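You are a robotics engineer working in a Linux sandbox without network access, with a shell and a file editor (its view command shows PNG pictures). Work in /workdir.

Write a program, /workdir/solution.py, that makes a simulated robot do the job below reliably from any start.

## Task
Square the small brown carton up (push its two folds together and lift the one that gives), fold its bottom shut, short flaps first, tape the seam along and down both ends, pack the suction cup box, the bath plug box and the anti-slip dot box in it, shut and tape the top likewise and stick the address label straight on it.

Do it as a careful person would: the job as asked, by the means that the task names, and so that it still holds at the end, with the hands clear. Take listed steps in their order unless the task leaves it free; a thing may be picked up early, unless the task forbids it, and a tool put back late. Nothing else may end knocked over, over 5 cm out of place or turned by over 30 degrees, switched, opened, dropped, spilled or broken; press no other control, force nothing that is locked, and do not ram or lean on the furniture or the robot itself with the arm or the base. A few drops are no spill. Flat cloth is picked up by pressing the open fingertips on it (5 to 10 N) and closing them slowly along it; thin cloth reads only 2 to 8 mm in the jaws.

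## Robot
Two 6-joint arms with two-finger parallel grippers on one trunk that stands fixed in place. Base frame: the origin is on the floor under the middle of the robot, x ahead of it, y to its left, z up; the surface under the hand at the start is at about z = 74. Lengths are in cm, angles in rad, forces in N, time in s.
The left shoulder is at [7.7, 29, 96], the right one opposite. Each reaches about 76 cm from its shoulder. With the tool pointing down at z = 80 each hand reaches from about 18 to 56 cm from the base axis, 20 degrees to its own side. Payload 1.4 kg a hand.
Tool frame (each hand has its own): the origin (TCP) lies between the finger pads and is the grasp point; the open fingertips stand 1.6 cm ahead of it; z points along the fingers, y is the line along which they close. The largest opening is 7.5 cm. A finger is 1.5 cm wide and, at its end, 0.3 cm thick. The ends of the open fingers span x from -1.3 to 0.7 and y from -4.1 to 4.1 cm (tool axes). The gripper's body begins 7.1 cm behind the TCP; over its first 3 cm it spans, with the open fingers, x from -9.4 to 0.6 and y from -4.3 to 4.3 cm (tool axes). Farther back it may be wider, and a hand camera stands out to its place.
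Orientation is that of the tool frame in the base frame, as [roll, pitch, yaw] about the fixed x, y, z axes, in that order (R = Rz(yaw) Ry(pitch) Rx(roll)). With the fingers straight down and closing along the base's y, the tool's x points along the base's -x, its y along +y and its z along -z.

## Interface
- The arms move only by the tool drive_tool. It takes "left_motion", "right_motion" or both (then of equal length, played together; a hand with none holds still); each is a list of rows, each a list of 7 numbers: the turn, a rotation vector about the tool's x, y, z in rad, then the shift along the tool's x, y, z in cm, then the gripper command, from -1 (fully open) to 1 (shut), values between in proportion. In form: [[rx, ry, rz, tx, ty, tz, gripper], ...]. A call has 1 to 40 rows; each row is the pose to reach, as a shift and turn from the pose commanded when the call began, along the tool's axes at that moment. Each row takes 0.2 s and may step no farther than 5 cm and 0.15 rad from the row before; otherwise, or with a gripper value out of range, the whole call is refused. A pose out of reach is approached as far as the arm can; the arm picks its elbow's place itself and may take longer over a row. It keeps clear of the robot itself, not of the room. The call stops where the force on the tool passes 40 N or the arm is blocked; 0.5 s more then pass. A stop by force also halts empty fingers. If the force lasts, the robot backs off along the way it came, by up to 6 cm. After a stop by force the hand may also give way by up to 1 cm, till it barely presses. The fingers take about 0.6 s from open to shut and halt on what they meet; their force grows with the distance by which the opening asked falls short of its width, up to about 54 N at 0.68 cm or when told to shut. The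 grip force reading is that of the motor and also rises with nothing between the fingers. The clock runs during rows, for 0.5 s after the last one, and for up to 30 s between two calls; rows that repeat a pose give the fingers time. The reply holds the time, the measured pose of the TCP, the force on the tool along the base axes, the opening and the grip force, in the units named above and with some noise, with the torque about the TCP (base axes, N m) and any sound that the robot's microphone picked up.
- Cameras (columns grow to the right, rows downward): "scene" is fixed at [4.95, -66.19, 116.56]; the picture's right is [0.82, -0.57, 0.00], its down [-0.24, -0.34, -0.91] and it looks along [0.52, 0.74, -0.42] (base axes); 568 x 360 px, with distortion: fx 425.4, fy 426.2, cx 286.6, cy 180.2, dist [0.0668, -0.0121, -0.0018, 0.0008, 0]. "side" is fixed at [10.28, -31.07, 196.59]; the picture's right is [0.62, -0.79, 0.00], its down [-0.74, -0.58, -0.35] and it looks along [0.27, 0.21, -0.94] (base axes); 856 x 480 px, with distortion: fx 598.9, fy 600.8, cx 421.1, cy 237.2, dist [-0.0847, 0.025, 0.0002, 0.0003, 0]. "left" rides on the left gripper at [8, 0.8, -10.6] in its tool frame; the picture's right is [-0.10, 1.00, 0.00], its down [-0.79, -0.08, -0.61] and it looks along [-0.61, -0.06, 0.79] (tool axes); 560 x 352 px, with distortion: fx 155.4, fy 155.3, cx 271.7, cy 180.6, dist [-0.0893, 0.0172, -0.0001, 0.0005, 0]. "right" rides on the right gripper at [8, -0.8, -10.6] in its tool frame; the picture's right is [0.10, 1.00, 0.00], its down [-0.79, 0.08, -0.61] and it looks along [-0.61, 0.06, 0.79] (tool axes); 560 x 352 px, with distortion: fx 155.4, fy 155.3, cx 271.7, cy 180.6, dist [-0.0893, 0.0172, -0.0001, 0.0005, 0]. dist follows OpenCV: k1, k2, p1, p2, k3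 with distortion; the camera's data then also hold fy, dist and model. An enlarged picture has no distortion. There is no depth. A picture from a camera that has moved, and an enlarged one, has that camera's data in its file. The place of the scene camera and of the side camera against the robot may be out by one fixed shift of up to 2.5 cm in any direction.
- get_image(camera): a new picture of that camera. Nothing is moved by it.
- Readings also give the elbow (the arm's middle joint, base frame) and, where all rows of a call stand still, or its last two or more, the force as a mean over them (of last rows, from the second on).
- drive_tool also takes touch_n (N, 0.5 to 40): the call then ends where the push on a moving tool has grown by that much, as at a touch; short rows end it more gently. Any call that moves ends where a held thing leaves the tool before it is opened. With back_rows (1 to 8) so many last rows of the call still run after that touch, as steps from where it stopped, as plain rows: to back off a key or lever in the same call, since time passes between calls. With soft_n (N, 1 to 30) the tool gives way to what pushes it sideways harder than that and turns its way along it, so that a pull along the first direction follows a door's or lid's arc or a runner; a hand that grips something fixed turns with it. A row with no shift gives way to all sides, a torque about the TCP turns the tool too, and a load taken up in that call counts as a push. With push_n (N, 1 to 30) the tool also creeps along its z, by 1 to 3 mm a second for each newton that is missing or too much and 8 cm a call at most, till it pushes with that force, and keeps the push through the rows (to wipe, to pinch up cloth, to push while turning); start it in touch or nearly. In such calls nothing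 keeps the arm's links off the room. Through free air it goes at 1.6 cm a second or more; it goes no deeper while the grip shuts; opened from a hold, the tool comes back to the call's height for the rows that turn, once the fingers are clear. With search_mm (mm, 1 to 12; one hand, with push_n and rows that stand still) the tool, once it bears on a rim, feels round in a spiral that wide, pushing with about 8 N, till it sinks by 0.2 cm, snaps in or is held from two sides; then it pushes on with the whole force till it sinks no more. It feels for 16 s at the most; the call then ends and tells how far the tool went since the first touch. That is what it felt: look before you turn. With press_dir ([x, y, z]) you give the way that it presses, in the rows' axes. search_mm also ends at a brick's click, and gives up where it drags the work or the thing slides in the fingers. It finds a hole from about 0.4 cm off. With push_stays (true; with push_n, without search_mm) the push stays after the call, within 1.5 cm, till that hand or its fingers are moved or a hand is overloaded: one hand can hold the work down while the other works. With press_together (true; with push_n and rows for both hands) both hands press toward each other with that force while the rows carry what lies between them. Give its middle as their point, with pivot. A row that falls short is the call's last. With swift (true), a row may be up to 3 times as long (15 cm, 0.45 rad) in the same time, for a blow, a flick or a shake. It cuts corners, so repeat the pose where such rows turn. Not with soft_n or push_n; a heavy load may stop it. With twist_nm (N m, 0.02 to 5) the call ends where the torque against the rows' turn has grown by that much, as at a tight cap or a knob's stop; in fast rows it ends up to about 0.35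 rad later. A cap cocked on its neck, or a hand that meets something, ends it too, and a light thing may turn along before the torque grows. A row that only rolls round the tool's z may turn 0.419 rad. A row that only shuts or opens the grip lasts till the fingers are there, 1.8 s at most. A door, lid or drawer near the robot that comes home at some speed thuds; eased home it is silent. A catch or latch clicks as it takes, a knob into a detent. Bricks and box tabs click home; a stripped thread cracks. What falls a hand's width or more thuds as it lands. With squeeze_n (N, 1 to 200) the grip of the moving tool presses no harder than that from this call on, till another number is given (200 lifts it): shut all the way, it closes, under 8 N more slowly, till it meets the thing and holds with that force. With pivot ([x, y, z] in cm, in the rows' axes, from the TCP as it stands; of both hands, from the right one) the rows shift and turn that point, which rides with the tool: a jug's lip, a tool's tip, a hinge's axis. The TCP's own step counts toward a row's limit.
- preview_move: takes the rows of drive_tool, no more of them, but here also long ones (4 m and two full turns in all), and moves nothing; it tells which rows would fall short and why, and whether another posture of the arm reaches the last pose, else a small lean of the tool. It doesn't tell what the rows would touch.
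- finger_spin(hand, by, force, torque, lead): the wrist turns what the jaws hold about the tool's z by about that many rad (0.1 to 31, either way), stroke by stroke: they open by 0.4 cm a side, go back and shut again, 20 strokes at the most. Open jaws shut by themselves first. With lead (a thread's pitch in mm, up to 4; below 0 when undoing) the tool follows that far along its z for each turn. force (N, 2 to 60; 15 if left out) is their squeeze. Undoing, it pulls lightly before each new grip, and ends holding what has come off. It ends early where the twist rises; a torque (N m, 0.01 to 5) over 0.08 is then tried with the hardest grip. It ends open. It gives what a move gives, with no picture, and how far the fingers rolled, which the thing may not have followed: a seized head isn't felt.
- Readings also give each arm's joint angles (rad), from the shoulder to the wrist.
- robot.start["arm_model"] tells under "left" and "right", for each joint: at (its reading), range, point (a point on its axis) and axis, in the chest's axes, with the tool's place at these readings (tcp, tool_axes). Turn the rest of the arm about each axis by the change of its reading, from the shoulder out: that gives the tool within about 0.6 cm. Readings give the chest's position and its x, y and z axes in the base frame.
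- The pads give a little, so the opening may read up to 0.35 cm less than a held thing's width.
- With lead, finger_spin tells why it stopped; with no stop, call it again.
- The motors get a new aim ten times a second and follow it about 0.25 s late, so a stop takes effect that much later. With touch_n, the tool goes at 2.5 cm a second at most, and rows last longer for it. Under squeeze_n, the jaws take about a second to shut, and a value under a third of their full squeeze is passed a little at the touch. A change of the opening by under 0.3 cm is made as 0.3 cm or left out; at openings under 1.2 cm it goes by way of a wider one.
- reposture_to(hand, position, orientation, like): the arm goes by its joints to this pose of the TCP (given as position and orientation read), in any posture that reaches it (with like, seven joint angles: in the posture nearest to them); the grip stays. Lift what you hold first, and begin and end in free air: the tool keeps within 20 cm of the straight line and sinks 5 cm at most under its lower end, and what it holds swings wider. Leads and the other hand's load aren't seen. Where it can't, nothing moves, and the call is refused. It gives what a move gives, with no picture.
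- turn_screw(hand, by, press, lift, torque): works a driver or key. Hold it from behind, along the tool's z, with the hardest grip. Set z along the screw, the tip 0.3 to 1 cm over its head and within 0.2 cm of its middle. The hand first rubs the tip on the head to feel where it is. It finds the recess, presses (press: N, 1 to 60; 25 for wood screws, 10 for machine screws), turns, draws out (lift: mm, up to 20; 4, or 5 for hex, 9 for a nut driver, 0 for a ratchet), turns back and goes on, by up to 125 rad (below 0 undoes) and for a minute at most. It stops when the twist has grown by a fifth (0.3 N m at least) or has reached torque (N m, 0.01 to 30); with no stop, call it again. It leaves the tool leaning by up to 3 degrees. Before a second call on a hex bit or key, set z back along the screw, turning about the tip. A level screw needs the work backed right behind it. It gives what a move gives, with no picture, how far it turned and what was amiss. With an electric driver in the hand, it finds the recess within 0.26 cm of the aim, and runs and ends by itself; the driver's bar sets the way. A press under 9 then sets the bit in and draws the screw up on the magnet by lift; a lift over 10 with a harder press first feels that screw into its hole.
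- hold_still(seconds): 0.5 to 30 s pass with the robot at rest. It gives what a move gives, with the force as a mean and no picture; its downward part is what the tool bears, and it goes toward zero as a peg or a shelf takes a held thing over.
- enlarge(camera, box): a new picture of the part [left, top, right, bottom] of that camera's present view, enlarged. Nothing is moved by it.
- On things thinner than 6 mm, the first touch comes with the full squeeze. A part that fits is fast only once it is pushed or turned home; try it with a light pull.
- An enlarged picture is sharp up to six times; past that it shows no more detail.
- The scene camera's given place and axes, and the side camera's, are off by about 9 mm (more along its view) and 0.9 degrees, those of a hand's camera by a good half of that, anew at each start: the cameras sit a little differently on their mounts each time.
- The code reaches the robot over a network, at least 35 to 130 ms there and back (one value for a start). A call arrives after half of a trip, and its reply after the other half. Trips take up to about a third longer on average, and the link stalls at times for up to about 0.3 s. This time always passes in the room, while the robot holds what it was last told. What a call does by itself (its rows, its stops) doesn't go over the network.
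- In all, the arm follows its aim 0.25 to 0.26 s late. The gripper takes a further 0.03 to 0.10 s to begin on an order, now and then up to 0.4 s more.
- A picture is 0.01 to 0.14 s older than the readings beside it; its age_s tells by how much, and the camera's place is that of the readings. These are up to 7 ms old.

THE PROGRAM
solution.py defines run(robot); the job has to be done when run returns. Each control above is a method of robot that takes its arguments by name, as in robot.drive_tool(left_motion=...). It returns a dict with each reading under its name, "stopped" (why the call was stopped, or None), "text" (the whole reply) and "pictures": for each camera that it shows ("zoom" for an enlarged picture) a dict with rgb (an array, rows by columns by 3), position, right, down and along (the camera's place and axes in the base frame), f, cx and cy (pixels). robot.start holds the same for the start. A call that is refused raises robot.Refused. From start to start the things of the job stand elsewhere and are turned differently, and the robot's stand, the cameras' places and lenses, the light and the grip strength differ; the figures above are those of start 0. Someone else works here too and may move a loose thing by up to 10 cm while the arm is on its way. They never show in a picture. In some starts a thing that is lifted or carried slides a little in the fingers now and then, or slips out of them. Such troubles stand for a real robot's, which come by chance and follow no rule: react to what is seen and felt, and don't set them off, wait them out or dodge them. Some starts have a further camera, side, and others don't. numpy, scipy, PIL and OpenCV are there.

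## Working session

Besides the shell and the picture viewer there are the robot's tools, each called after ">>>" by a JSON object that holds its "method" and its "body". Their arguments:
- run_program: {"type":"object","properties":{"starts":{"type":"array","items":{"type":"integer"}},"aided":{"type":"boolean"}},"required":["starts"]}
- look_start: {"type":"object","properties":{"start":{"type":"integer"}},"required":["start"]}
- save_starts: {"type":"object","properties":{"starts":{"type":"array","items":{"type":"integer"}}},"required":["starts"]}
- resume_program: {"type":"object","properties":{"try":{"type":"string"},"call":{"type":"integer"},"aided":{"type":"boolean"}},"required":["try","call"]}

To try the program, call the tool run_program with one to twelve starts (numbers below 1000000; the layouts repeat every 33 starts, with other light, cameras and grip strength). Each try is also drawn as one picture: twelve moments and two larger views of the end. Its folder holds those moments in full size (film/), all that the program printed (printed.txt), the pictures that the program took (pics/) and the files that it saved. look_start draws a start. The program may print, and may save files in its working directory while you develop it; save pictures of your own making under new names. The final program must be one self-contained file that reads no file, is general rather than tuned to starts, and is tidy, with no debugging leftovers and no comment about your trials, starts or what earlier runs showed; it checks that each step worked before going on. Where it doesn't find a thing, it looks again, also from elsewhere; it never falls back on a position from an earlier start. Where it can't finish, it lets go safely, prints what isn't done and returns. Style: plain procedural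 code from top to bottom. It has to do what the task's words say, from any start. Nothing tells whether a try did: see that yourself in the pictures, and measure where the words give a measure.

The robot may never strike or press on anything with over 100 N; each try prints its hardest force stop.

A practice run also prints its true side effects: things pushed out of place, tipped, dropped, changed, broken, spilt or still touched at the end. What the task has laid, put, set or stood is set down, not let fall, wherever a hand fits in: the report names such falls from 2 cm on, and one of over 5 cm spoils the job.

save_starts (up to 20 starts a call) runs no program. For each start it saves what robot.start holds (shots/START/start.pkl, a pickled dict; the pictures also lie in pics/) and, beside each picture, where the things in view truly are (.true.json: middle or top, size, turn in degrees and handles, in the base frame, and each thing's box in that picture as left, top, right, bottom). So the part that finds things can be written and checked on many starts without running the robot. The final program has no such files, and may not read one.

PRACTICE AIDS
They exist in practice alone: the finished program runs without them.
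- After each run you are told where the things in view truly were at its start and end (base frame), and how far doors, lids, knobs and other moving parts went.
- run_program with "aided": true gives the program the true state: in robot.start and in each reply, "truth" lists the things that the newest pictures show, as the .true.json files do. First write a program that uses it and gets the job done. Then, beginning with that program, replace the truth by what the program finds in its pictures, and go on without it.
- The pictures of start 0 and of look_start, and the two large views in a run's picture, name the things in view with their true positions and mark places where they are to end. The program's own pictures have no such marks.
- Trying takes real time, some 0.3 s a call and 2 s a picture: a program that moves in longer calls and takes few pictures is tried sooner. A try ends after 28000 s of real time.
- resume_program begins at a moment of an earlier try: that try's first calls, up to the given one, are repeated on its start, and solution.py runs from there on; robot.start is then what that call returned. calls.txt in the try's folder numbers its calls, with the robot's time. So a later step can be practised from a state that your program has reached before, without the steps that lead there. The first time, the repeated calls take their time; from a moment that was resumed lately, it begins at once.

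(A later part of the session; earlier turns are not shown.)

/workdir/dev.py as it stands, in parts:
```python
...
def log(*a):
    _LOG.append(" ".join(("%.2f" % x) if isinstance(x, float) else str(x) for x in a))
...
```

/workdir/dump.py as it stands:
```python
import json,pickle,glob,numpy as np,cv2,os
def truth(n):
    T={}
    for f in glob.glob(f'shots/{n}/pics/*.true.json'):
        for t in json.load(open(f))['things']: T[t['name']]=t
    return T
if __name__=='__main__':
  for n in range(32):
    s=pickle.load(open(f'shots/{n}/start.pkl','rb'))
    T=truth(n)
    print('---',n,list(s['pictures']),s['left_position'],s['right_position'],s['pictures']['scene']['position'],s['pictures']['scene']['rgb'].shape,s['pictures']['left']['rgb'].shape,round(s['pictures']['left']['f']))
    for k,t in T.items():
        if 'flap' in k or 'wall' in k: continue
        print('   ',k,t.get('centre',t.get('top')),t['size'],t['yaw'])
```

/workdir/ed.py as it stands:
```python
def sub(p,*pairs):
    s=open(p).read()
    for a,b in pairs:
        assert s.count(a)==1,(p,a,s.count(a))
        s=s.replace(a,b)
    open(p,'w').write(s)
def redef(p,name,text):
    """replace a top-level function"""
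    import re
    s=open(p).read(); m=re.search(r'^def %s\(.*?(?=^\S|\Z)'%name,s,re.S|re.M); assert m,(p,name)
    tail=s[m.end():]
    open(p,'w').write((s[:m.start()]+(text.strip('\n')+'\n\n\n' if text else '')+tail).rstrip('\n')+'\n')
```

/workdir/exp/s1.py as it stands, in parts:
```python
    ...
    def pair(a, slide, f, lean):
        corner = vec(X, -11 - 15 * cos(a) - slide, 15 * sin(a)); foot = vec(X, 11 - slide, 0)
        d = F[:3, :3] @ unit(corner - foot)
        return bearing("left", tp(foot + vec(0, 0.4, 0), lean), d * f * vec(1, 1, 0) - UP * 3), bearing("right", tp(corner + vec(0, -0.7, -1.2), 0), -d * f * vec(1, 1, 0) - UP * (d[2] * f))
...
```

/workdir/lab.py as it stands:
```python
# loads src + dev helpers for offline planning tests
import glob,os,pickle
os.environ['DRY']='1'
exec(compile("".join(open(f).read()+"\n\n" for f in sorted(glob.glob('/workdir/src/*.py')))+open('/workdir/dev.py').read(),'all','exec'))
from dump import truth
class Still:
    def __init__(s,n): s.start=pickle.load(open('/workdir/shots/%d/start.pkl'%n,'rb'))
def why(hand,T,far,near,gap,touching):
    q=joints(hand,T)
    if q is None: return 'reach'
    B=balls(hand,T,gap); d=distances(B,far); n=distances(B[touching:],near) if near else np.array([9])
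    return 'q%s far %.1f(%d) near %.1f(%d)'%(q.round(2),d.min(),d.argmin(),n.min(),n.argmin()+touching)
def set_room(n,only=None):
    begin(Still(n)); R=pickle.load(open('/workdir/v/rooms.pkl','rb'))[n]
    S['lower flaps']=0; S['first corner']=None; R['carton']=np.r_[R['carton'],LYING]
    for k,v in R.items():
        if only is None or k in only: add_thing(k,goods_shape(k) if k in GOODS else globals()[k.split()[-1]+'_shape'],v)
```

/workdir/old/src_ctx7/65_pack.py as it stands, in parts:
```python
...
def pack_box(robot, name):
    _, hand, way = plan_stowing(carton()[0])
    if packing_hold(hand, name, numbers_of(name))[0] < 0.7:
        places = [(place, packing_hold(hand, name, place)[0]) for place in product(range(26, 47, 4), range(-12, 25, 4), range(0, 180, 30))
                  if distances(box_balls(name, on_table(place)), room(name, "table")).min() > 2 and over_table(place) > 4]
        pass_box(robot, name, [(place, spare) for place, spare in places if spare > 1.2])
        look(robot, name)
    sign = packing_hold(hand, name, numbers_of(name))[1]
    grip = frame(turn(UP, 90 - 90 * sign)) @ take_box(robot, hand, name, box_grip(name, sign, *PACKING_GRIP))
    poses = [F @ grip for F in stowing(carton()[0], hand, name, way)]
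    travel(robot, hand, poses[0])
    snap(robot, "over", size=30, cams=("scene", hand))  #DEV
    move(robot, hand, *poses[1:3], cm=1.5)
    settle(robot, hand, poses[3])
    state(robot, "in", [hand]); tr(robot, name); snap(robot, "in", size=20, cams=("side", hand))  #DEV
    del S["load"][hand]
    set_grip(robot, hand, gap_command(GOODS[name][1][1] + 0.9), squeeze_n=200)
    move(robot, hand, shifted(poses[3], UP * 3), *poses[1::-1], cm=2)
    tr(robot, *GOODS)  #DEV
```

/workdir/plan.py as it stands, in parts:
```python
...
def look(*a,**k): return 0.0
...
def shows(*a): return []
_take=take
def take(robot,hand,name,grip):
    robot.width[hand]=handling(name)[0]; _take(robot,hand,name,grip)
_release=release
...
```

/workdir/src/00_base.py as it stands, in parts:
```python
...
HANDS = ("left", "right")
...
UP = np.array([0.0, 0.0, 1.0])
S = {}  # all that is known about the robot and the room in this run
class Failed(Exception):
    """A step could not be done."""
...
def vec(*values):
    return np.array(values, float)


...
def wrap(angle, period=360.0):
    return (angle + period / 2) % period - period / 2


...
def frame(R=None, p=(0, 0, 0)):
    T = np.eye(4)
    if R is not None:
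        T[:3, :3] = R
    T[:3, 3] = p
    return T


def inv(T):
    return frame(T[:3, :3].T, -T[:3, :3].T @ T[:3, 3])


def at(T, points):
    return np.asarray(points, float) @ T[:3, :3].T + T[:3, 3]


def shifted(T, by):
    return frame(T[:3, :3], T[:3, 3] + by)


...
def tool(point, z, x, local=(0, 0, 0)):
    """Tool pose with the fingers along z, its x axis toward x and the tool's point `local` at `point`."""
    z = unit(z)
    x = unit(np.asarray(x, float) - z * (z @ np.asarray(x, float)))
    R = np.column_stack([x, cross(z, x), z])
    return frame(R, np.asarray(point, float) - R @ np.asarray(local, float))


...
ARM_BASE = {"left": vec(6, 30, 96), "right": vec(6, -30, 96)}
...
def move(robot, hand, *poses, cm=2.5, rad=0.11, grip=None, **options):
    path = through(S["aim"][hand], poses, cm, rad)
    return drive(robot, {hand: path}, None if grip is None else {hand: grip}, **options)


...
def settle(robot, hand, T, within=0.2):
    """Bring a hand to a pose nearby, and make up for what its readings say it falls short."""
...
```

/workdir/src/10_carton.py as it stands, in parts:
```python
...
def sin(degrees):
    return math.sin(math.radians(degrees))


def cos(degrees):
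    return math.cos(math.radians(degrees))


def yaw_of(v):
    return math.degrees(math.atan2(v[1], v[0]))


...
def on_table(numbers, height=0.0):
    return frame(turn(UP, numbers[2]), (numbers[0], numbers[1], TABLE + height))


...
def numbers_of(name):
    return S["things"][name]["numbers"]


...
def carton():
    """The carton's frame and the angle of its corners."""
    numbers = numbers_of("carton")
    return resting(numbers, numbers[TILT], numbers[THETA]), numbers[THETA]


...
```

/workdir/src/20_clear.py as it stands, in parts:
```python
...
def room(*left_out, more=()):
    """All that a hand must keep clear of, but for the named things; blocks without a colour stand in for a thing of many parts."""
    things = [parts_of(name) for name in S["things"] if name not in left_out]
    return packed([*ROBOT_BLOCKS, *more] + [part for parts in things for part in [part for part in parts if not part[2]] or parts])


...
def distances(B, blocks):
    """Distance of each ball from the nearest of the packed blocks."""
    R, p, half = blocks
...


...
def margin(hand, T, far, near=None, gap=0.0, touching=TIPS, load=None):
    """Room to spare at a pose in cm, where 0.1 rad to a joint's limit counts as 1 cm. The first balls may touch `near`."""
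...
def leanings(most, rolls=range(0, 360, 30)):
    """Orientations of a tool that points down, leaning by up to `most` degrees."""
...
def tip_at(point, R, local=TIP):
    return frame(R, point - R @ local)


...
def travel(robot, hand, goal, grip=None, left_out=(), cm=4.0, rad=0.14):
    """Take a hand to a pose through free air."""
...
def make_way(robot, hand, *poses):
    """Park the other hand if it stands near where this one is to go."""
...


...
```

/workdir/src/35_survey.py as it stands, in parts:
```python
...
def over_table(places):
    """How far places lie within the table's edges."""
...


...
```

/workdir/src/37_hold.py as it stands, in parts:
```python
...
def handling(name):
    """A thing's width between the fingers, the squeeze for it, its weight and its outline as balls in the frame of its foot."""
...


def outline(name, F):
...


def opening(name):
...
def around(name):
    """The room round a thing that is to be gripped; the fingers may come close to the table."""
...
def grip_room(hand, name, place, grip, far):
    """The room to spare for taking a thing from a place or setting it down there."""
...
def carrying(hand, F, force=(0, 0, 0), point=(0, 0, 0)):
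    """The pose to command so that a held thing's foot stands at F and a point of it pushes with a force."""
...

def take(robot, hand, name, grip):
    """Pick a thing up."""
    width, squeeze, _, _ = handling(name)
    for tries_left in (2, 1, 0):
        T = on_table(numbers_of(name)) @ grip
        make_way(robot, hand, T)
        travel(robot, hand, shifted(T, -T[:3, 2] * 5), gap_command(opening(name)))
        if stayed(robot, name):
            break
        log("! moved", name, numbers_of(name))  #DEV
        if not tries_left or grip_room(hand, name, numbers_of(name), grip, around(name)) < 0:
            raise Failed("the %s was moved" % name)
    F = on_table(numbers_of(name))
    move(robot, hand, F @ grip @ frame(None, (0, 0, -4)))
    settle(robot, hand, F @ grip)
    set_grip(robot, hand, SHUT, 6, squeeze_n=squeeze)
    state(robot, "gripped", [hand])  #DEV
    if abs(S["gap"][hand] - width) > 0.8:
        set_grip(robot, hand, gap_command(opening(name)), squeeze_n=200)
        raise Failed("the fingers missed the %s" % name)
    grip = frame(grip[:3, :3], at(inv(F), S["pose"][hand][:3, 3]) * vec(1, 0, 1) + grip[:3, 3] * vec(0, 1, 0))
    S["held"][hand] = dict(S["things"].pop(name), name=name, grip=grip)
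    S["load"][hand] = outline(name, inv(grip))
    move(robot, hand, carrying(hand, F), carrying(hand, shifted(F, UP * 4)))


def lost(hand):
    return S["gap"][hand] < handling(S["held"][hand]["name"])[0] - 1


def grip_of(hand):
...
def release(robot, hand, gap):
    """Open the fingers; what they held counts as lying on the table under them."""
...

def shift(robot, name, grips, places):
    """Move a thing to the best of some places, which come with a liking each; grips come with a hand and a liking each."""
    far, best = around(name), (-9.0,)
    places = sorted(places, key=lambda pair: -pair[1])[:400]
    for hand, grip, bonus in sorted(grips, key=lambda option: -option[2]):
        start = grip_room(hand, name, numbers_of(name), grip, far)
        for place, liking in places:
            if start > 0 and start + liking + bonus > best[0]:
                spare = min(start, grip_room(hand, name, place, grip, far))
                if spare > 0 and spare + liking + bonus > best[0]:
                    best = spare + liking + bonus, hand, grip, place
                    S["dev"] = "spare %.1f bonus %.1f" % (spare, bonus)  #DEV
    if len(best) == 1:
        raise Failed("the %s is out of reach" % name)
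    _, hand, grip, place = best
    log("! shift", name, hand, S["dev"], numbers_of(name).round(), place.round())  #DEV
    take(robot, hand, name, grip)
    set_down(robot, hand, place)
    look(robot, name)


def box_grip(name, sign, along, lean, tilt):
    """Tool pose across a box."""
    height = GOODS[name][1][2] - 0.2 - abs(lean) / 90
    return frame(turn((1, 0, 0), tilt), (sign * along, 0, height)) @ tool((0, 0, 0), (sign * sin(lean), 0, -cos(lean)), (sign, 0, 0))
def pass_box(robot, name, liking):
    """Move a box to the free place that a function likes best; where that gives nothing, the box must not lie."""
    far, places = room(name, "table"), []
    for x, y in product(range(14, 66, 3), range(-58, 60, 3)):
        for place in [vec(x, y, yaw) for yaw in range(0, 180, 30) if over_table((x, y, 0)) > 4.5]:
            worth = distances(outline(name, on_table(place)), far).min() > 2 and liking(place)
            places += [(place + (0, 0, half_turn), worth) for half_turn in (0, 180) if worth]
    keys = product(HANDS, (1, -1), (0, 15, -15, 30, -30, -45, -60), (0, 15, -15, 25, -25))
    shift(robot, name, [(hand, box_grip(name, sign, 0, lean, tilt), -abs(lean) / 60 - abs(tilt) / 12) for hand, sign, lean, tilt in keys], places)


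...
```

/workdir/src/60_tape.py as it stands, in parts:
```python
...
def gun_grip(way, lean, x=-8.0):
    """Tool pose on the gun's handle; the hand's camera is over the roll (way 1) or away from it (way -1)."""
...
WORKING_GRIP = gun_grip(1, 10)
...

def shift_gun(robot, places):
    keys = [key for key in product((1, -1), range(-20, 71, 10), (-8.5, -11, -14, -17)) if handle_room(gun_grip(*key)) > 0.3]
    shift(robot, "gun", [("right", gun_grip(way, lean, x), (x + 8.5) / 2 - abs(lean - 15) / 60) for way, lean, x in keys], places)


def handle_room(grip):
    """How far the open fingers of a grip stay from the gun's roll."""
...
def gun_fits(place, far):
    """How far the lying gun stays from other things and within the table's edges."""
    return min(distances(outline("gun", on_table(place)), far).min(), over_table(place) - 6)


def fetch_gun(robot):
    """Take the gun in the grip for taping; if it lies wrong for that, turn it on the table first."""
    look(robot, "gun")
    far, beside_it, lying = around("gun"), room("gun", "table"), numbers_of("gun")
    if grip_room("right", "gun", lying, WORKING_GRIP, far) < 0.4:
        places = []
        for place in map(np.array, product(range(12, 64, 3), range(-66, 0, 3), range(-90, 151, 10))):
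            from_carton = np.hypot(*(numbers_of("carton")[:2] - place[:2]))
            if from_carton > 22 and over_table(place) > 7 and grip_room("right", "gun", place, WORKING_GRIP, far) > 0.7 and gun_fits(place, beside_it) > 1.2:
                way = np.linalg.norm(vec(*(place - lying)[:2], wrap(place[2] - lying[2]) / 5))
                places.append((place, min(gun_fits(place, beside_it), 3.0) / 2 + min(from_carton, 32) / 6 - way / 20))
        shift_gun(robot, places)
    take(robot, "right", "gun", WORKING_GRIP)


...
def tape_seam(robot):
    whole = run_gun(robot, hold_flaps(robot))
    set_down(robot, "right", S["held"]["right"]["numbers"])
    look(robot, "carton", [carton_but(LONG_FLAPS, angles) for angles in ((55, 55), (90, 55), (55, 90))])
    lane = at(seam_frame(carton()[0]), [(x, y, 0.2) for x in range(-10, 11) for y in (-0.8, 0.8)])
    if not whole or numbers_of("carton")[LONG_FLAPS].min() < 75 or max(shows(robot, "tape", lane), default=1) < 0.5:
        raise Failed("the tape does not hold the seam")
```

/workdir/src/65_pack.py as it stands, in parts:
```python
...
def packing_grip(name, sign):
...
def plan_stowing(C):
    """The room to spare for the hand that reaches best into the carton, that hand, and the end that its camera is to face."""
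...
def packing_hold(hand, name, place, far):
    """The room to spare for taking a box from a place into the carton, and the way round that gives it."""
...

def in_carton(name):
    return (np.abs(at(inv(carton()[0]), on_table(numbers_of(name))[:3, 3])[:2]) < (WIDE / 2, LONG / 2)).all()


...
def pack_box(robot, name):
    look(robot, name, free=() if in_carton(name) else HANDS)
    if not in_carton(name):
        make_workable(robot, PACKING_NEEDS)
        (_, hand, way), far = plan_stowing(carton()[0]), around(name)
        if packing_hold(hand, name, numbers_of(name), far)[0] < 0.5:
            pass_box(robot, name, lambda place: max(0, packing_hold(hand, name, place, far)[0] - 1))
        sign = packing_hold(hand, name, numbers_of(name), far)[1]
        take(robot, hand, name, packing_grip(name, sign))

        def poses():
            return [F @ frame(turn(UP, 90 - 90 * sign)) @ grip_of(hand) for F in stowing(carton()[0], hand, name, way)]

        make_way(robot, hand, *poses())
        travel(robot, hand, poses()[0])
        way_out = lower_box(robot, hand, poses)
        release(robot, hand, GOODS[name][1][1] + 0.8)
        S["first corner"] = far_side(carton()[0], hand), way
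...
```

```bash
cd /workdir && export OMP_NUM_THREADS=1 && cat > k34.py <<'EOF'
exec(open('/workdir/lab.py').read())
for n in map(int,sys.argv[1].split(',')):
    set_room(n); del S['things']['carton']
    far,bes,ly=around('gun'),room('gun','table'),numbers_of('gun')
    print(n,'gun',ly)
    keys=[key for key in product((1, -1), range(-50, 81, 5), np.arange(-18,-7.9,1.0)) if handle_room(gun_grip(*key)) > 0.3]
    o=sorted([(round(float(grip_room('right','gun',ly,gun_grip(*k),far)),1),k) for k in keys],reverse=True)
    for w,k in o[:6]: print(w,k,why('right',on_table(ly)@gun_grip(*k),far,None,6,0))
    print(why('right',on_table(ly)@WORKING_GRIP,far,None,6,0))
EOF
python k34.py 29,5,1 2>&1 | sed 's/np.float64//g; s/array//g' | cut -c1-200
```

```text
29 gun [ 11.44 -54.56 -43.88]
-0.0 (-1, -5, (-13.0)) q[-1.65  0.26  2.57  0.37 -0.07 -0.88] far -0.0(36) near 9.0(0)
-0.0 (-1, -5, (-14.0)) q[-1.68  0.25  2.59  0.35 -0.07 -0.92] far -0.0(36) near 9.0(0)
-0.1 (-1, -40, (-17.0)) q[-1.51  0.71  2.3   0.69 -0.45 -0.62] far -0.1(16) near 9.0(0)
-0.4 (-1, -35, (-17.0)) q[-1.54  0.63  2.36  0.62 -0.41 -0.68] far -0.3(16) near 9.0(0)
-0.6 (-1, -30, (-17.0)) q[-1.57  0.55  2.42  0.56 -0.37 -0.73] far -0.6(16) near 9.0(0)
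-0.6 (-1, -45, (-18.0)) q[-1.52  0.78  2.27  0.73 -0.51 -0.59] far -0.6(16) near 9.0(0)
q[-2.01  0.16  2.77  0.16  0.17  1.91] far -2.3(26) near 9.0(0)
5 gun [88.24  7.06 49.37]
-12.0 (1, 80, (-8.0)) reach
-12.0 (1, 80, (-9.0)) reach
-12.0 (1, 80, (-10.0)) reach
-12.0 (1, 80, (-11.0)) reach
-12.0 (1, 80, (-12.0)) reach
-12.0 (1, 80, (-13.0)) reach
reach
1 gun [82.4 -8.3 35.3]
2.0 (-1, 50, (-16.0)) q[ 0.08  1.31  0.78  0.25  0.4  -0.37] far 2.0(36) near 9.0(0)
2.0 (-1, 50, (-17.0)) q[ 0.07  1.26  0.89  0.2   0.41 -0.37] far 2.0(36) near 9.0(0)
2.0 (-1, 50, (-18.0)) q[ 0.06  1.21  0.99  0.15  0.42 -0.38] far 2.0(36) near 9.0(0)
1.9 (-1, 45, (-18.0)) q[ 0.07  1.28  0.8   0.35  0.38 -0.4 ] far 1.9(2) near 9.0(0)
1.5 (-1, 50, (-15.0)) q[ 0.09  1.38  0.64  0.32  0.4  -0.36] far 2.0(36) near 9.0(0)
1.5 (-1, 45, (-17.0)) q[ 0.08  1.34  0.67  0.42  0.37 -0.4 ] far 1.9(2) near 9.0(0)
reach
```

```bash
cd /workdir && export OMP_NUM_THREADS=1 && cat > k35.py <<'EOF'
exec(open('/workdir/lab.py').read())
for n,name in ((23,'suction cup box'),(2,'suction cup box'),(23,'anti-slip dot box'),(1,'anti-slip dot box')):
    set_room(n); del S['things']['carton']; far=around(name); print(n,name,numbers_of(name))
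    o=sorted(((round(float(grip_room('left',name,numbers_of(name),box_grip(name,*k),far)),1),k) for k in product((1,-1),(-4,-3,-2,0,2,3,4),(0,15,-15,30,-30,45,-45,-60),(0,15,-15,25,-25))),reverse=True)
    for w,k in o[:4]: print(w,k,why('left',on_table(numbers_of(name))@box_grip(name,*k),far,None,7.5,0))
    o=sorted(((round(float(min(margin('left',tip_at(at(on_table(numbers_of(name)),(0,0,3.6+z)),R),far,None,2) for z in (0,3))),1),R[:,2].round(1).tolist()) for R in leanings(45)),reverse=True); print('press',o[:2])
EOF
python k35.py 2>&1 | sed 's/np.float64//g; s/array//g' | cut -c1-200
```

```text
23 suction cup box [  21.3   35.4 -174. ]
0.7 (1, 3, 15, 25) q[ 0.55  0.48  2.38  0.71 -0.26  0.56] far 0.7(36) near 9.0(0)
0.7 (1, 2, 15, 25) q[ 0.53  0.5   2.34  0.73 -0.27  0.54] far 0.7(36) near 9.0(0)
0.7 (1, 0, 15, -15) q[ 0.1   0.42  2.39  0.6   0.25 -0.07] far 0.8(14) near 9.0(0)
0.6 (1, 2, 15, 15) q[ 0.43  0.42  2.41  0.65 -0.15  0.39] far 0.6(36) near 9.0(0)
press [(3.8, [-0.5, 0.0, -0.9]), (3.7, [-0.4, 0.2, -0.9])]
2 suction cup box [ 23.5  34.5 117. ]
2.0 (1, 2, 30, 0) q[-0.2   0.5   2.46  0.53  0.4   0.83] far 2.2(17) near 9.0(0)
2.0 (1, 0, 30, 0) q[-0.27  0.53  2.39  0.59  0.38  0.76] far 2.4(0) near 9.0(0)
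2.0 (1, 0, 15, 0) q[-0.14  0.3   2.54  0.45  0.21  0.94] far 2.5(17) near 9.0(0)
2.0 (1, -2, 30, 0) q[-0.33  0.56  2.32  0.65  0.36  0.7 ] far 2.4(0) near 9.0(0)
press [(4.5, [-0.1, -0.2, -1.0]), (4.5, [-0.2, 0.1, -1.0])]
23 anti-slip dot box [11.8 47.8 49. ]
1.6 (-1, -3, 15, 0) q[1.1  0.57 2.16 0.67 0.06 0.24] far 1.6(0) near 9.0(0)
1.6 (-1, -4, 15, 0) q[1.1  0.59 2.11 0.69 0.06 0.23] far 1.6(0) near 9.0(0)
1.4 (-1, -2, 30, 0) q[1.08 0.78 1.95 0.92 0.11 0.2 ] far 1.4(0) near 9.0(0)
1.4 (-1, -2, 15, 0) q[1.11 0.54 2.2  0.65 0.07 0.25] far 1.4(36) near 9.0(0)
press [(3.3, [-0.1, -0.2, -1.0]), (3.3, [-0.2, -0.4, -0.9])]
1 anti-slip dot box [ 26.   30.5 -86. ]
1.8 (1, 4, 0, 0) q[ 0.04  0.18  2.65  0.31  0.   -1.6 ] far 1.8(0) near 9.0(0)
1.8 (1, 3, 0, 0) q[ 0.1   0.18  2.65  0.31  0.   -1.55] far 1.8(0) near 9.0(0)
1.8 (1, 2, 0, 0) q[ 0.14  0.19  2.65  0.31  0.   -1.5 ] far 1.8(0) near 9.0(0)
1.8 (1, 0, 0, 0) q[ 0.24  0.19  2.64  0.31  0.   -1.4 ] far 1.8(0) near 9.0(0)
press [(4.5, [-0.1, 0.2, -1.0]), (4.5, [-0.2, 0.1, -1.0])]
```

```bash
cd /workdir && export OMP_NUM_THREADS=1 && cat > e1.py <<'EOF'
from ed import *
sub('src/37_hold.py',('''def take(robot, hand, name, grip):
    """Pick a thing up."""''','''def grasp(robot, hand, name, grip):
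    """Close the fingers on a thing."""'''),
('''    S["load"][hand] = outline(name, inv(grip))
    move(robot, hand, carrying(hand, F), carrying(hand, shifted(F, UP * 4)))
''','''    S["load"][hand] = outline(name, inv(grip))


def take(robot, hand, name, grip):
    grasp(robot, hand, name, grip)
    move(robot, hand, *[carrying(hand, on_table(S["held"][hand]["numbers"], height)) for height in (0, 4)])
'''))
redef('src/37_hold.py','set_down','''def let_go(robot, hand):
    release(robot, hand, opening(S["held"][hand]["name"]))
    move(robot, hand, S["aim"][hand] @ frame(None, (0, 0, -5)))


def set_down(robot, hand, place):
    make_way(robot, hand, on_table(place) @ grip_of(hand))
    travel(robot, hand, carrying(hand, on_table(place, 4)))
    move(robot, hand, carrying(hand, on_table(place, 0.5)), on_table(place) @ grip_of(hand), cm=1.2)
    let_go(robot, hand)


def track(start, end):
    """Places on the straight way between two."""
    return [start + vec(*(end - start)[:2], wrap(end[2] - start[2])) * t for t in np.linspace(0, 1, 9)]


def slides(grip):
    """A thing that is gripped far from its middle stays on the table."""
    return abs(grip[0, 3]) > 10


def slide(robot, hand, place):
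    poses = [on_table(step) @ grip_of(hand) for step in track(S["held"][hand]["numbers"], place)]
    make_way(robot, hand, *poses)
    move(robot, hand, *poses, cm=1.5)
    settle(robot, hand, poses[-1], 0.4)
    let_go(robot, hand)


def shifting_room(hand, name, place, grip, far):
    """The room to spare for bringing a thing to a place."""
    spare = grip_room(hand, name, place, grip, far)
    if spare > 0 and slides(grip):
        places, beside_it = track(numbers_of(name), place), room(name, "table")
        clear = [distances(outline(name, on_table(step)), beside_it).min() for step in places]
        spare = min(min(clear) + 1 - min(clear[0], clear[-1], 1.5), *[grip_room(hand, name, step, grip, far) for step in places])
    return spare
''')
redef('src/37_hold.py','shift','''def shift(robot, name, grips, places):
    """Move a thing to the best of some places, which come with a liking each; grips come with a hand and a liking each."""
    def ease(spare):
        return 4 * min(spare, 0.8) + spare / 2 if spare > 0 else -np.inf

    far, best = around(name), (-np.inf,)
    places = sorted(places, key=lambda pair: -pair[1])
    for hand, grip, bonus in sorted(grips, key=lambda option: -option[2]):
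        start = ease(grip_room(hand, name, numbers_of(name), grip, far))
        for place, liking in places:
            if start + liking + bonus <= best[0]:
                break
            worth = min(start, ease(shifting_room(hand, name, place, grip, far))) + liking + bonus
            if worth > best[0]:
                best = worth, hand, grip, place
                S["dev"] = "ease %.1f bonus %.1f" % (worth - liking - bonus, bonus)  #DEV
    if len(best) == 1:
        raise Failed("the %s is out of reach" % name)
    _, hand, grip, place = best
    log("! shift", name, hand, S["dev"], numbers_of(name).round(), place.round(), "slide" * slides(grip))  #DEV
    (grasp if slides(grip) else take)(robot, hand, name, grip)
    (slide if slides(grip) else set_down)(robot, hand, place)
    look(robot, name)
''')
sub('src/37_hold.py',('"slide" * slides(grip)','"slide" * int(slides(grip))'),
('''    keys = product(HANDS, (1, -1), (0, 15, -15, 30, -30, -45, -60), (0, 15, -15, 25, -25))
    shift(robot, name, [(hand, box_grip(name, sign, 0, lean, tilt), -abs(lean) / 60 - abs(tilt) / 12) for hand, sign, lean, tilt in keys], places)
''','''    grips = [(hand, box_grip(name, sign, along, lean, tilt), -abs(along) / 5 - abs(lean) / 60 - abs(tilt) / 12)
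             for hand, sign, along, lean, tilt in product(HANDS, (1, -1), (0, 2, -2), (0, 15, -15, 30, -30, -45, -60), (0, 15, -15, 25, -25))]
    shift(robot, name, grips, places)
'''))
redef('src/60_tape.py','gun_grip','''def gun_grip(way, lean, x=-8.0, height=2.4):
    """Tool pose on the gun's handle; the hand's camera is over the roll (way 1) or away from it (way -1)."""
    return tool((x, -2.8, height), (sin(lean), 0, -cos(lean)), (way, 0, 0))
''')
redef('src/60_tape.py','shift_gun','''def shift_gun(robot, places):
    grips = [("right", gun_grip(way, lean, x, height), (x + 8.5) / 3 - abs(lean - 15) / 60)
             for way, lean, (x, height) in product((1, -1), range(-20, 71, 5), ((-8.5, 2.4), (-13, 3.3), (-14.5, 3.3), (-16, 3.3)))]
    shift(robot, "gun", [option for option in grips if handle_room(option[1]) > 0.3], places)
''')
redef('src/60_tape.py','fetch_gun','''def handy_places(step):
    """Places on a grid where the gun can be taken in the grip for taping, with a liking each."""
    far, beside_it, lying, places = around("gun"), room("gun", "table"), numbers_of("gun"), []
    for x, y in product(np.arange(6, 66, step), np.arange(-66, 0, step)):
        from_carton = np.hypot(*(numbers_of("carton")[:2] - (x, y)))
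        for place in [vec(x, y, yaw) for yaw in np.arange(-90, 151, step / 0.3) if from_carton > 20 and over_table((x, y, 0)) > 5.5]:
            if grip_room("right", "gun", place, WORKING_GRIP, far) > 0.9 and gun_fits(place, beside_it) > 1.2:
                way = np.linalg.norm(vec(*(place - lying)[:2], wrap(place[2] - lying[2]) / 5))
                places.append((place, min(gun_fits(place, beside_it), 4.0) / 2 + min(from_carton, 32) / 6 - way / 20))
    return places


def fetch_gun(robot):
    """Take the gun in the grip for taping; if it lies wrong for that, move it on the table first."""
    look(robot, "gun")
    for _ in range(3):
        if grip_room("right", "gun", numbers_of("gun"), WORKING_GRIP, around("gun")) > 0.3:
            return take(robot, "right", "gun", WORKING_GRIP)
        places = handy_places(3)
        shift_gun(robot, places if len(places) > 100 else handy_places(1.5))
    raise Failed("the gun does not lie right for the hand")
''')
sub('src/60_tape.py',('over_table(place) - 6)','over_table(place) - 4.3)'))
sub('src/65_pack.py',('''        (_, hand, way), far = plan_stowing(carton()[0]), around(name)
        if packing_hold(hand, name, numbers_of(name), far)[0] < 0.5:
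            pass_box(robot, name, lambda place: max(0, packing_hold(hand, name, place, far)[0] - 1))
        sign = packing_hold(hand, name, numbers_of(name), far)[1]
        take(robot, hand, name, packing_grip(name, sign))
''','''        _, hand, way = plan_stowing(carton()[0])
        sign = fetch_box(robot, hand, name)
'''),('''def in_carton(name):''','''def fetch_box(robot, hand, name):
    """Take a box in the grip for packing, if need be after passing it nearer; gives the way round that it is held."""
    def liking(place):
        spare, out = packing_hold(hand, name, place, far)[0], place[:2] - ARM_BASE[hand][:2]
        return 7 + spare if spare > 1 else 6 - abs(np.hypot(*out) - 35) / 8 - abs(wrap(place[2] - yaw_of(out), 180)) / 45

    for _ in range(4):
        far = around(name)
        spare, sign = packing_hold(hand, name, numbers_of(name), far)
        if spare > 0.5:
            take(robot, hand, name, packing_grip(name, sign))
            return sign
        pass_box(robot, name, liking)
    raise Failed("the %s does not lie right for the hand" % name)


def in_carton(name):'''))
sub('plan.py',('''_take=take
def take(robot,hand,name,grip):
    robot.width[hand]=handling(name)[0]; _take(robot,hand,name,grip)''','''_grasp=grasp
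def grasp(robot,hand,name,grip):
    robot.width[hand]=handling(name)[0]; _grasp(robot,hand,name,grip)'''))
EOF
python e1.py; grep -n "def let_go\|def slide\b\|def track\|def slides\|def grasp\|def around\|def ease" src/*.py; time python plan.py 1,2,9,14,20,23,29,0 v | grep -v "^   ! \(straddle\|places\|short\|long\|label\|topple\|pinch\|square\|drag\|step\)" | cut -c1-150
```

```text
src/37_hold.py:22:def around(name):
src/37_hold.py:41:def grasp(robot, hand, name, grip):
src/37_hold.py:105:def let_go(robot, hand):
src/37_hold.py:117:def track(start, end):
src/37_hold.py:122:def slides(grip):
src/37_hold.py:127:def slide(robot, hand, place):
src/37_hold.py:147:    def ease(spare):
Still running in the background as job /tmp/bash_jobs.1000/200c28816b70 (pid 10174).
```

```bash
cd /workdir && tail -n +8 /tmp/bash_jobs.1000/200c28816b70/stdout | sed 's/ box / /; s/\. / /g; s/\.\]/]/g' | cut -c1-130; cat /tmp/bash_jobs.1000/200c28816b70/stderr
```

```text
1 OK t692 cpu 252 pinch 4 pass 2 gun 2
 ! ==== 0 find the things t0
 ! ==== 1 square the carton up t0
 ! places 10 [48 6 64] 1.9 [50 2 58] 1.1
 ! squaring place [48 10 40] [48 7 40] 1.20
 ! drag [0 13 0 0 -1] [ 0 -13 0.2 0.1 -1 ]
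 ! squaring place [48 7 40] [48 7 40] 1.20
 ! lifting 1.50 {'left': (-1, 0), 'right': (-1, 25)}
 ! bend 1.31 (-1, -25) (1, 30)
 ! ==== 2 fold the short bottom flaps t76
 ! places 10 [48 6 28] 1.8 [44 10 34] 1.6
 ! pinch 3.1 left [0, 3.5, -30, 1] 15 [48 6 28]
 ! short 0.59 (-3.5, -1, 12, 0, 0) (-3.5, -1, 12, 30, 15)
 ! ==== 3 fold the long bottom flaps t127
 ! pinch 3.8 left [1, 3.5, -15, -1] 0 [48 6 64]
 ! long 1.30 (1, 50, -30) (-1, 50, 0)
 ! ==== 4 tape the bottom t169
 ! shift gun right ease 3.7 bonus -2.2 [82 -8 35] [60 -14 70] slide
 ! straddle (8, 30, 1) 1.20
 ! ==== 5 turn the carton over t281
 ! places 20 [44 14 4] 4.0 [40 14 4] 3.4
 ! topple 0.8 (1, (40, 60), (20, 42)) (-1, (0, 60), (0, 60)) [42 11 75]
 ! ==== 6 pack the bath plug t301
 ! pinch 4.5 left [0, 3.5, -45, 1] 25 [44 14 4]
 ! ==== 7 pack the suction cup t358
 ! ==== 8 pack the anti-slip dot t393
 ! ==== 9 fold the short top flaps t423
 ! short 1.28 (-3.5, -1, 12, 0, 0) (-3.5, -1, 12, 0, 0)
 ! ==== 10 fold the long top flaps t450
 ! places 10 [48 8 58] 2.0 [46 8 64] 1.8
 ! pinch 3.9 left [1, 0, -15, -1] 0 [48 8 58]
 ! long 0.80 (1, 35, -30) (-1, 30, 0)
 ! ==== 11 tape the top t492
 ! straddle (8, 30, 1) 1.16
 ! ==== 12 put the tape gun back t589
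 ! shift gun right ease 4.2 bonus -2.1 [60 -14 70] [81 -8 27] slide
 ! ==== 13 take the label t606
 ! label (1, 15, 0) 1.27
 ! ==== 14 stick the label on t620
 ! ==== 15 take the hands clear t674
2 STOP t700 cpu 164 pinch 4 pass 3 gun 2
 ! ==== 0 find the things t0
 ! ==== 1 square the carton up t0
 ! places 8 [48 10 64] 1.0 [52 4 58] 0.7
 ! squaring place [51 11 36] [54 8 26] 1.20
 ! drag [0 13 0 0 -1] [ 0 -13 0.5 -0 -0.9]
 ! squaring place [54 8 26] [54 8 26] 1.20
 ! lifting 1.50 {'left': (-1, 5), 'right': (-1, 35)}
 ! bend 1.50 (-1, 35) (-1, 40)
 ! ==== 2 fold the short bottom flaps t74
 ! places 10 [48 12 16] 1.8 [50 8 16] 1.3
 ! pinch 2.1 left [0, 0, -30, 1] 15 [46 12 22]
 ! short 0.59 (-3.5, -1, 12, 0, 0) (-3.5, -1, 12, 20, 15)
 ! ==== 3 fold the long bottom flaps t127
 ! pinch 3.0 left [1, 3.5, -15, -1] 0 [48 10 64]
 ! long 1.30 (1, 50, -30) (-1, 50, 0)
 ! ==== 4 tape the bottom t169
 ! shift gun right ease 4.0 bonus -2.2 [82 -6 35] [58 -9 75] slide
 ! straddle (8, 30, 1) 0.95
 ! ==== 5 turn the carton over t285
 ! places 20 [44 16 10] 3.4 [42 18 10] 3.2
 ! topple 0.7 (1, (40, 60), (20, 42)) (-1, (0, 60), (0, 30)) [48 15 90]
 ! ==== 6 pack the bath plug t305
 ! pinch 3.0 left [0, 3.5, -45, 1] 35 [44 16 10]
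 ! shift bath plug left ease 4.1 bonus -0.5 [36 35 142] [29 44 300] 
 ! ==== 7 pack the suction cup t379
 ! ==== 8 pack the anti-slip dot t418
 ! ==== 9 fold the short top flaps t447
 ! short 1.09 (-3.5, -1, 12, 0, 0) (-3.5, -1, 12, 10, 5)
 ! ==== 10 fold the long top flaps t475
 ! places 5 [50 12 64] 1.6 [46 16 70] 1.5
 ! pinch 3.5 left [1, 3.5, 0, -1] 0 [46 16 70]
 ! long 0.46 (1, 40, -20) (-1, 30, 0)
 ! ==== 11 tape the top t517
 ! straddle (8, 30, 1) 1.02
 ! ==== 12 put the tape gun back t612
 ! shift gun right ease 4.0 bonus -2.2 [58 -9 75] [82 -6 35] slide
 ! ==== 13 take the label t629
 ! label (1, 45, 0) 0.10
 ! ==== 14 stick the label on t642
 ! beyond limit right -1.00 ['carry_out', 'stick_label', 'move']
 !! out of reach right 1
 ! ==== 15 take the hands clear t700
 !! FAILED take the hands clear a pose is out of the right arm's reach
9 OK t764 cpu 325 pinch 2 pass 6 gun 2
 ! ==== 0 find the things t0
 ! ==== 1 square the carton up t0
 ! places 10 [46 -2 52] 1.1 [46 -4 46] 1.0
 ! squaring place [51 -8 -10] [51 -8 -10] 1.20
 ! lifting 1.50 {'left': (-1, 5), 'right': (-1, 10)}
 ! bend 1.50 (-1, 20) (-1, 30)
 ! ==== 2 fold the short bottom flaps t56
 ! places 20 [46 -2 52] 3.1 [46 -4 46] 3.0
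 ! pinch 4.5 left [0, 0, -30, 1] 15 [46 -2 52]
 ! short 0.44 (-3.5, -1, 12, 0, 0) (-3.5, -1, 0, 40, 15)
 ! ==== 3 fold the long bottom flaps t113
 ! long 1.11 (1, 50, -50) (1, 50, 0)
 ! ==== 4 tape the bottom t191
 ! shift gun right ease 4.1 bonus -0.2 [64 -39 2] [60 -42 40] 
 ! straddle (8, 30, 1) 1.20
 ! ==== 5 turn the carton over t305
 ! places 23 [46 -10 58] 4.6 [46 -10 52] 4.4
 ! topple 1.2 (1, (40, 45), (0, 42)) (-1, (0, 60), (0, 60)) [46 -2 75]
 ! ==== 6 pack the bath plug t326
 ! pinch 5.9 right [0, 0, -30, 1] 15 [46 -10 58]
 ! shift bath plug left ease 3.6 bonus -1.1 [63 27 174] [44 8 150] 
 ! ==== 7 pack the suction cup t391
 ! shift suction cup right ease 3.9 bonus -2.0 [45 19 -6] [44 -31 0] 
 ! ==== 8 pack the anti-slip dot t448
 ! shift anti-slip dot left ease 4.1 bonus 0.0 [47 43 -18] [41 11 30] 
 ! shift anti-slip dot right ease 3.8 bonus -0.2 [41 11 30] [44 -31 300] 
 ! ==== 9 fold the short top flaps t511
 ! short 0.81 (-3.5, -1, 0, -10, 0) (-3.5, -1, 0, 30, 5)
 ! ==== 10 fold the long top flaps t540
 ! long 0.08 (1, 30, -30) (-1, 40, 0)
 ! ==== 11 tape the top t567
 ! straddle (8, 30, 1) 1.08
 ! ==== 12 put the tape gun back t665
 ! shift gun right ease 4.1 bonus -0.2 [60 -42 40] [64 -39 2] 
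 ! ==== 13 take the label t682
 ! label (1, 15, 0) 1.45
 ! ==== 14 stick the label on t700
 ! ==== 15 take the hands clear t748
14 OK t772 cpu 39 pinch 2 pass 7 gun 2
 ! ==== 0 find the things t0
 ! ==== 1 square the carton up t0
 ! places 10 [42 -8 46] 2.0 [42 -10 40] 2.0
 ! squaring place [41 -24 4] [44 -24 -6] 1.19
 ! drag [0 13 -0 -0.3 -1 ] [ 0 -13 0 0 -1]
 ! squaring place [44 -24 -6] [44 -24 -6] 1.19
 ! lifting 1.50 {'left': (-1, 0), 'right': (-1, 0)}
 ! shift suction cup left ease 4.2 bonus 0.0 [43 3 -48] [38 14 30] 
 ! bend 1.42 (-1, 0) (1, 15)
 ! ==== 2 fold the short bottom flaps t85
 ! places 20 [42 -8 46] 4.0 [42 -10 40] 4.0
 ! pinch 5.3 left [0, 3.5, -30, 1] 15 [42 -8 46]
 ! short 1.02 (-3.5, -1, 12, 0, 0) (-3.5, -1, 12, 30, 10)
 ! ==== 3 fold the long bottom flaps t138
 ! long 1.11 (1, 50, -50) (-1, 50, 0)
 ! ==== 4 tape the bottom t165
 ! shift gun right ease 4.1 bonus -0.2 [56 -57 -1] [51 -57 20] 
 ! straddle (8, 30, 1) 1.20
 ! ==== 5 turn the carton over t280
 ! places 30 [42 -10 52] 6.0 [42 -12 46] 5.2
 ! topple 1.4 (1, (40, 45), (20, 42)) (-1, (0, 60), (0, 60)) [42 -8 60]
 ! shift bath plug left ease 2.7 bonus -1.1 [57 4 120] [62 23 150] 
 ! ==== 6 pack the bath plug t316
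 ! pinch 6.3 right [0, 0, -15, 1] 25 [42 -10 52]
 ! shift bath plug left ease 4.0 bonus -0.8 [62 23 150] [35 -28 120] 
 ! ==== 7 pack the suction cup t395
 ! shift suction cup right ease 4.2 bonus -0.5 [38 14 30] [32 -58 0] 
 ! ==== 8 pack the anti-slip dot t453
 ! shift anti-slip dot left ease 3.9 bonus -0.8 [56 17 134] [35 -28 120] 
 ! ==== 9 fold the short top flaps t511
 ! short 1.28 (-3.5, -1, 12, 0, 0) (-3.5, -1, 0, 20, 0)
 ! ==== 10 fold the long top flaps t560
 ! long 0.69 (1, 30, -20) (-1, 40, 0)
 ! ==== 11 tape the top t586
 ! ==== 12 put the tape gun back t684
 ! shift gun right ease 4.1 bonus -0.2 [51 -57 20] [56 -57 -1] 
 ! ==== 13 take the label t700
 ! label (-1, 35, 0) 0.95
 ! ==== 14 stick the label on t711
 ! ==== 15 take the hands clear t757
20 OK t733 cpu 416 pinch 3 pass 5 gun 2
 ! ==== 0 find the things t0
 ! ==== 1 square the carton up t0
 ! places 10 [48 -14 52] 1.0 [48 -12 46] 0.9
 ! squaring place [49 -19 5] [49 -19 5] 0.96
 ! lifting 1.50 {'left': (-1, 0), 'right': (-1, 0)}
 ! bend 1.47 (-1, 0) (1, 15)
 ! ==== 2 fold the short bottom flaps t54
 ! places 20 [48 -14 52] 3.0 [48 -12 46] 2.9
 ! pinch 3.9 left [0, 3.5, -45, 1] 15 [48 -14 52]
 ! short 0.44 (-3.5, -1, 12, 0, 0) (-3.5, -1, 0, 40, 15)
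 ! ==== 3 fold the long bottom flaps t110
 ! long 1.11 (1, 50, -50) (-1, 50, 0)
 ! ==== 4 tape the bottom t135
 ! shift gun right ease 4.1 bonus -0.3 [70 -54 -6] [57 -54 30] 
 ! straddle (8, 30, 1) 1.20
 ! ==== 5 turn the carton over t252
 ! places 19 [48 -22 40] 3.2 [48 -20 34] 3.1
 ! topple 1.2 (1, (60, 45), (20, 42)) (-1, (0, 60), (0, 60)) [48 -14 75]
 ! ==== 6 pack the bath plug t272
 ! pinch 4.5 right [0, 0, -30, 1] 15 [48 -22 40]
 ! shift bath plug left ease 4.2 bonus 0.0 [45 24 172] [44 5 150] 
 ! ==== 7 pack the suction cup t339
 ! shift suction cup left ease 4.2 bonus -0.2 [56 15 -7] [44 5 300] 
 ! ==== 8 pack the anti-slip dot t396
 ! shift anti-slip dot left ease 4.0 bonus -0.2 [ 58 26 -179] [44 2 120] 
 ! ==== 9 fold the short top flaps t444
 ! short 0.42 (-3.5, -1, 12, -10, -5) (-3.5, -1, 0, 30, 0)
 ! ==== 10 fold the long top flaps t494
 ! places 10 [48 -8 58] 0.7 [48 -6 52] 0.7
 ! pinch 2.7 right [1, 0, 0, -1] 0 [48 -8 58]
 ! long 0.07 (1, 30, -30) (-1, 40, 0)
 ! ==== 11 tape the top t537
 ! ==== 12 put the tape gun back t638
 ! shift gun right ease 4.1 bonus -0.3 [57 -54 30] [70 -54 -6] 
 ! ==== 13 take the label t655
 ! label (1, 15, 0) 1.45
 ! ==== 14 stick the label on t669
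 ! ==== 15 take the hands clear t717
23 STOP t79 cpu 85 pinch 1 pass 0 gun 0
 ! ==== 0 find the things t0
 ! ==== 1 square the carton up t0
 ! places 10 [48 0 58] 1.9 [46 2 58] 1.8
 ! squaring place [50 9 57] [53 -0 27] 0.64
 ! drag [0 13 0 0 -1] [ 0 -13 0.5 -0 -0.9]
 ! squaring place [53 -0 27] [53 -0 27] 0.64
 ! lifting 1.50 {'left': (-1, 0), 'right': (-1, 25)}
 ! bend -0.11 (-1, 10) (-1, 20)
 ! ==== 2 fold the short bottom flaps t75
 ! places 20 [40 8 58] 3.5 [46 0 52] 2.9
 ! pinch 5.0 left [0, 3.5, -15, 1] 15 [40 8 58]
 !! FAILED fold the short bottom flaps the left hand finds no free way
29 STOP t447 cpu 59 pinch 2 pass 9 gun 1
 ! ==== 0 find the things t0
 ! ==== 1 square the carton up t0
 ! places 10 [40 -6 52] 2.0 [40 -4 46] 2.0
 ! squaring place [25 -19 -67] [31 -16 -37] 0.85
 ! drag [0 13 -0.1 -0.2 -1 ] [ 8 -13 -0.5 0 -0.9]
 ! shift suction cup left ease 4.2 bonus 0.0 [42 5 12] [44 11 330] 
 ! squaring place [31 -16 -37] [31 -16 -37] 0.85
 ! lifting 0.85 {'left': (-1, 5), 'right': (-1, -25)}
 ! shift bath plug right ease 3.8 bonus -0.8 [51 0 47] [62 5 30] 
 ! bend 1.24 (-1, 40) (1, -10)
 ! ==== 2 fold the short bottom flaps t111
 ! places 20 [40 -6 52] 4.0 [40 -4 46] 4.0
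 ! pinch 4.5 left [0, 3.5, -30, 1] 35 [40 -4 46]
 ! short 1.02 (-3.5, -1, 12, 0, 0) (-3.5, -1, 12, 30, 10)
 ! ==== 3 fold the long bottom flaps t163
 ! long 1.30 (1, 50, -30) (-1, 50, 0)
 ! ==== 4 tape the bottom t190
 ! shift gun right ease 3.7 bonus -1.9 [11 -55 -44] [12 -56 -30] slide
 ! straddle (8, 30, 1) 1.20
 ! ==== 5 turn the carton over t312
 ! places 30 [36 -6 46] 5.7 [38 -8 58] 5.6
 ! topple 1.4 (1, (40, 60), (20, 42)) (-1, (0, 60), (0, 60)) [40 -4 60]
 ! shift anti-slip dot left ease 4.1 bonus 0.0 [53 16 -87] [53 26 150] 
 ! shift suction cup left ease 3.9 bonus -1.2 [44 11 -30] [29 -22 30] 
 ! ==== 6 pack the bath plug t370
 ! pinch 6.5 right [0, 0, 0, 1] 15 [36 -6 46]
 ! shift bath plug left ease 3.7 bonus -1.8 [62 5 30] [41 11 240] 
 ! shift bath plug left ease 4.1 bonus -0.5 [ 41 11 -120] [41 11 240] 
 !! FAILED pack the bath plug the bath plug box does not lie right for the hand
0 OK t722 cpu 32 pinch 2 pass 6 gun 2
 ! ==== 0 find the things t0
 ! ==== 1 square the carton up t0
 ! places 10 [40 -10 46] 2.0 [40 -6 46] 2.0
 ! squaring place [45 -14 3] [45 -14 3] 1.20
 ! lifting 1.50 {'left': (-1, 0), 'right': (-1, 0)}
 ! bend 1.50 (-1, 0) (-1, 15)
 ! ==== 2 fold the short bottom flaps t53
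 ! places 20 [40 -10 46] 4.0 [40 -6 46] 4.0
 ! pinch 5.3 left [0, 0, -30, 1] 15 [40 -6 46]
 ! short 1.06 (-3.5, -1, 12, 0, 0) (-3.5, -1, 12, 30, 5)
 ! ==== 3 fold the long bottom flaps t109
 ! long 1.30 (1, 50, -30) (-1, 50, 0)
 ! ==== 4 tape the bottom t136
 ! shift gun right ease 4.1 bonus -0.2 [60 -46 13] [51 -45 40] 
 ! straddle (8, 30, 1) 1.20
 ! ==== 5 turn the carton over t250
 ! places 30 [40 -8 52] 6.0 [40 -10 46] 5.9
 ! topple 1.3 (1, (40, 60), (0, 42)) (-1, (0, 60), (0, 60)) [37 -6 60]
 ! shift bath plug left ease 4.0 bonus -0.2 [47 17 116] [47 26 180] 
 ! ==== 6 pack the bath plug t285
 ! pinch 6.3 right [0, -3.5, -15, 1] 35 [40 -10 46]
 ! shift bath plug left ease 3.9 bonus -0.5 [47 26 180] [29 -22 120] 
 ! ==== 7 pack the suction cup t360
 ! shift suction cup left ease 4.2 bonus -0.2 [30 14 -61] [32 14 330] 
 ! ==== 8 pack the anti-slip dot t408
 ! shift anti-slip dot left ease 4.1 bonus 0.0 [33 26 164] [29 11 240] 
 ! ==== 9 fold the short top flaps t453
 ! short 1.28 (-3.5, -1, 12, 0, 0) (-3.5, -1, 0, 10, 0)
 ! ==== 10 fold the long top flaps t503
 ! long 0.63 (1, 30, -30) (-1, 45, 10)
 ! ==== 11 tape the top t530
 ! ==== 12 put the tape gun back t629
 ! shift gun right ease 4.1 bonus -0.2 [51 -45 40] [60 -46 13] 
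 ! ==== 13 take the label t645
 ! label (1, 25, 0) 1.20
 ! ==== 14 stick the label on t659
 ! ==== 15 take the hands clear t706

real	11m48.344s
user	22m42.032s
sys	0m0.156s
```

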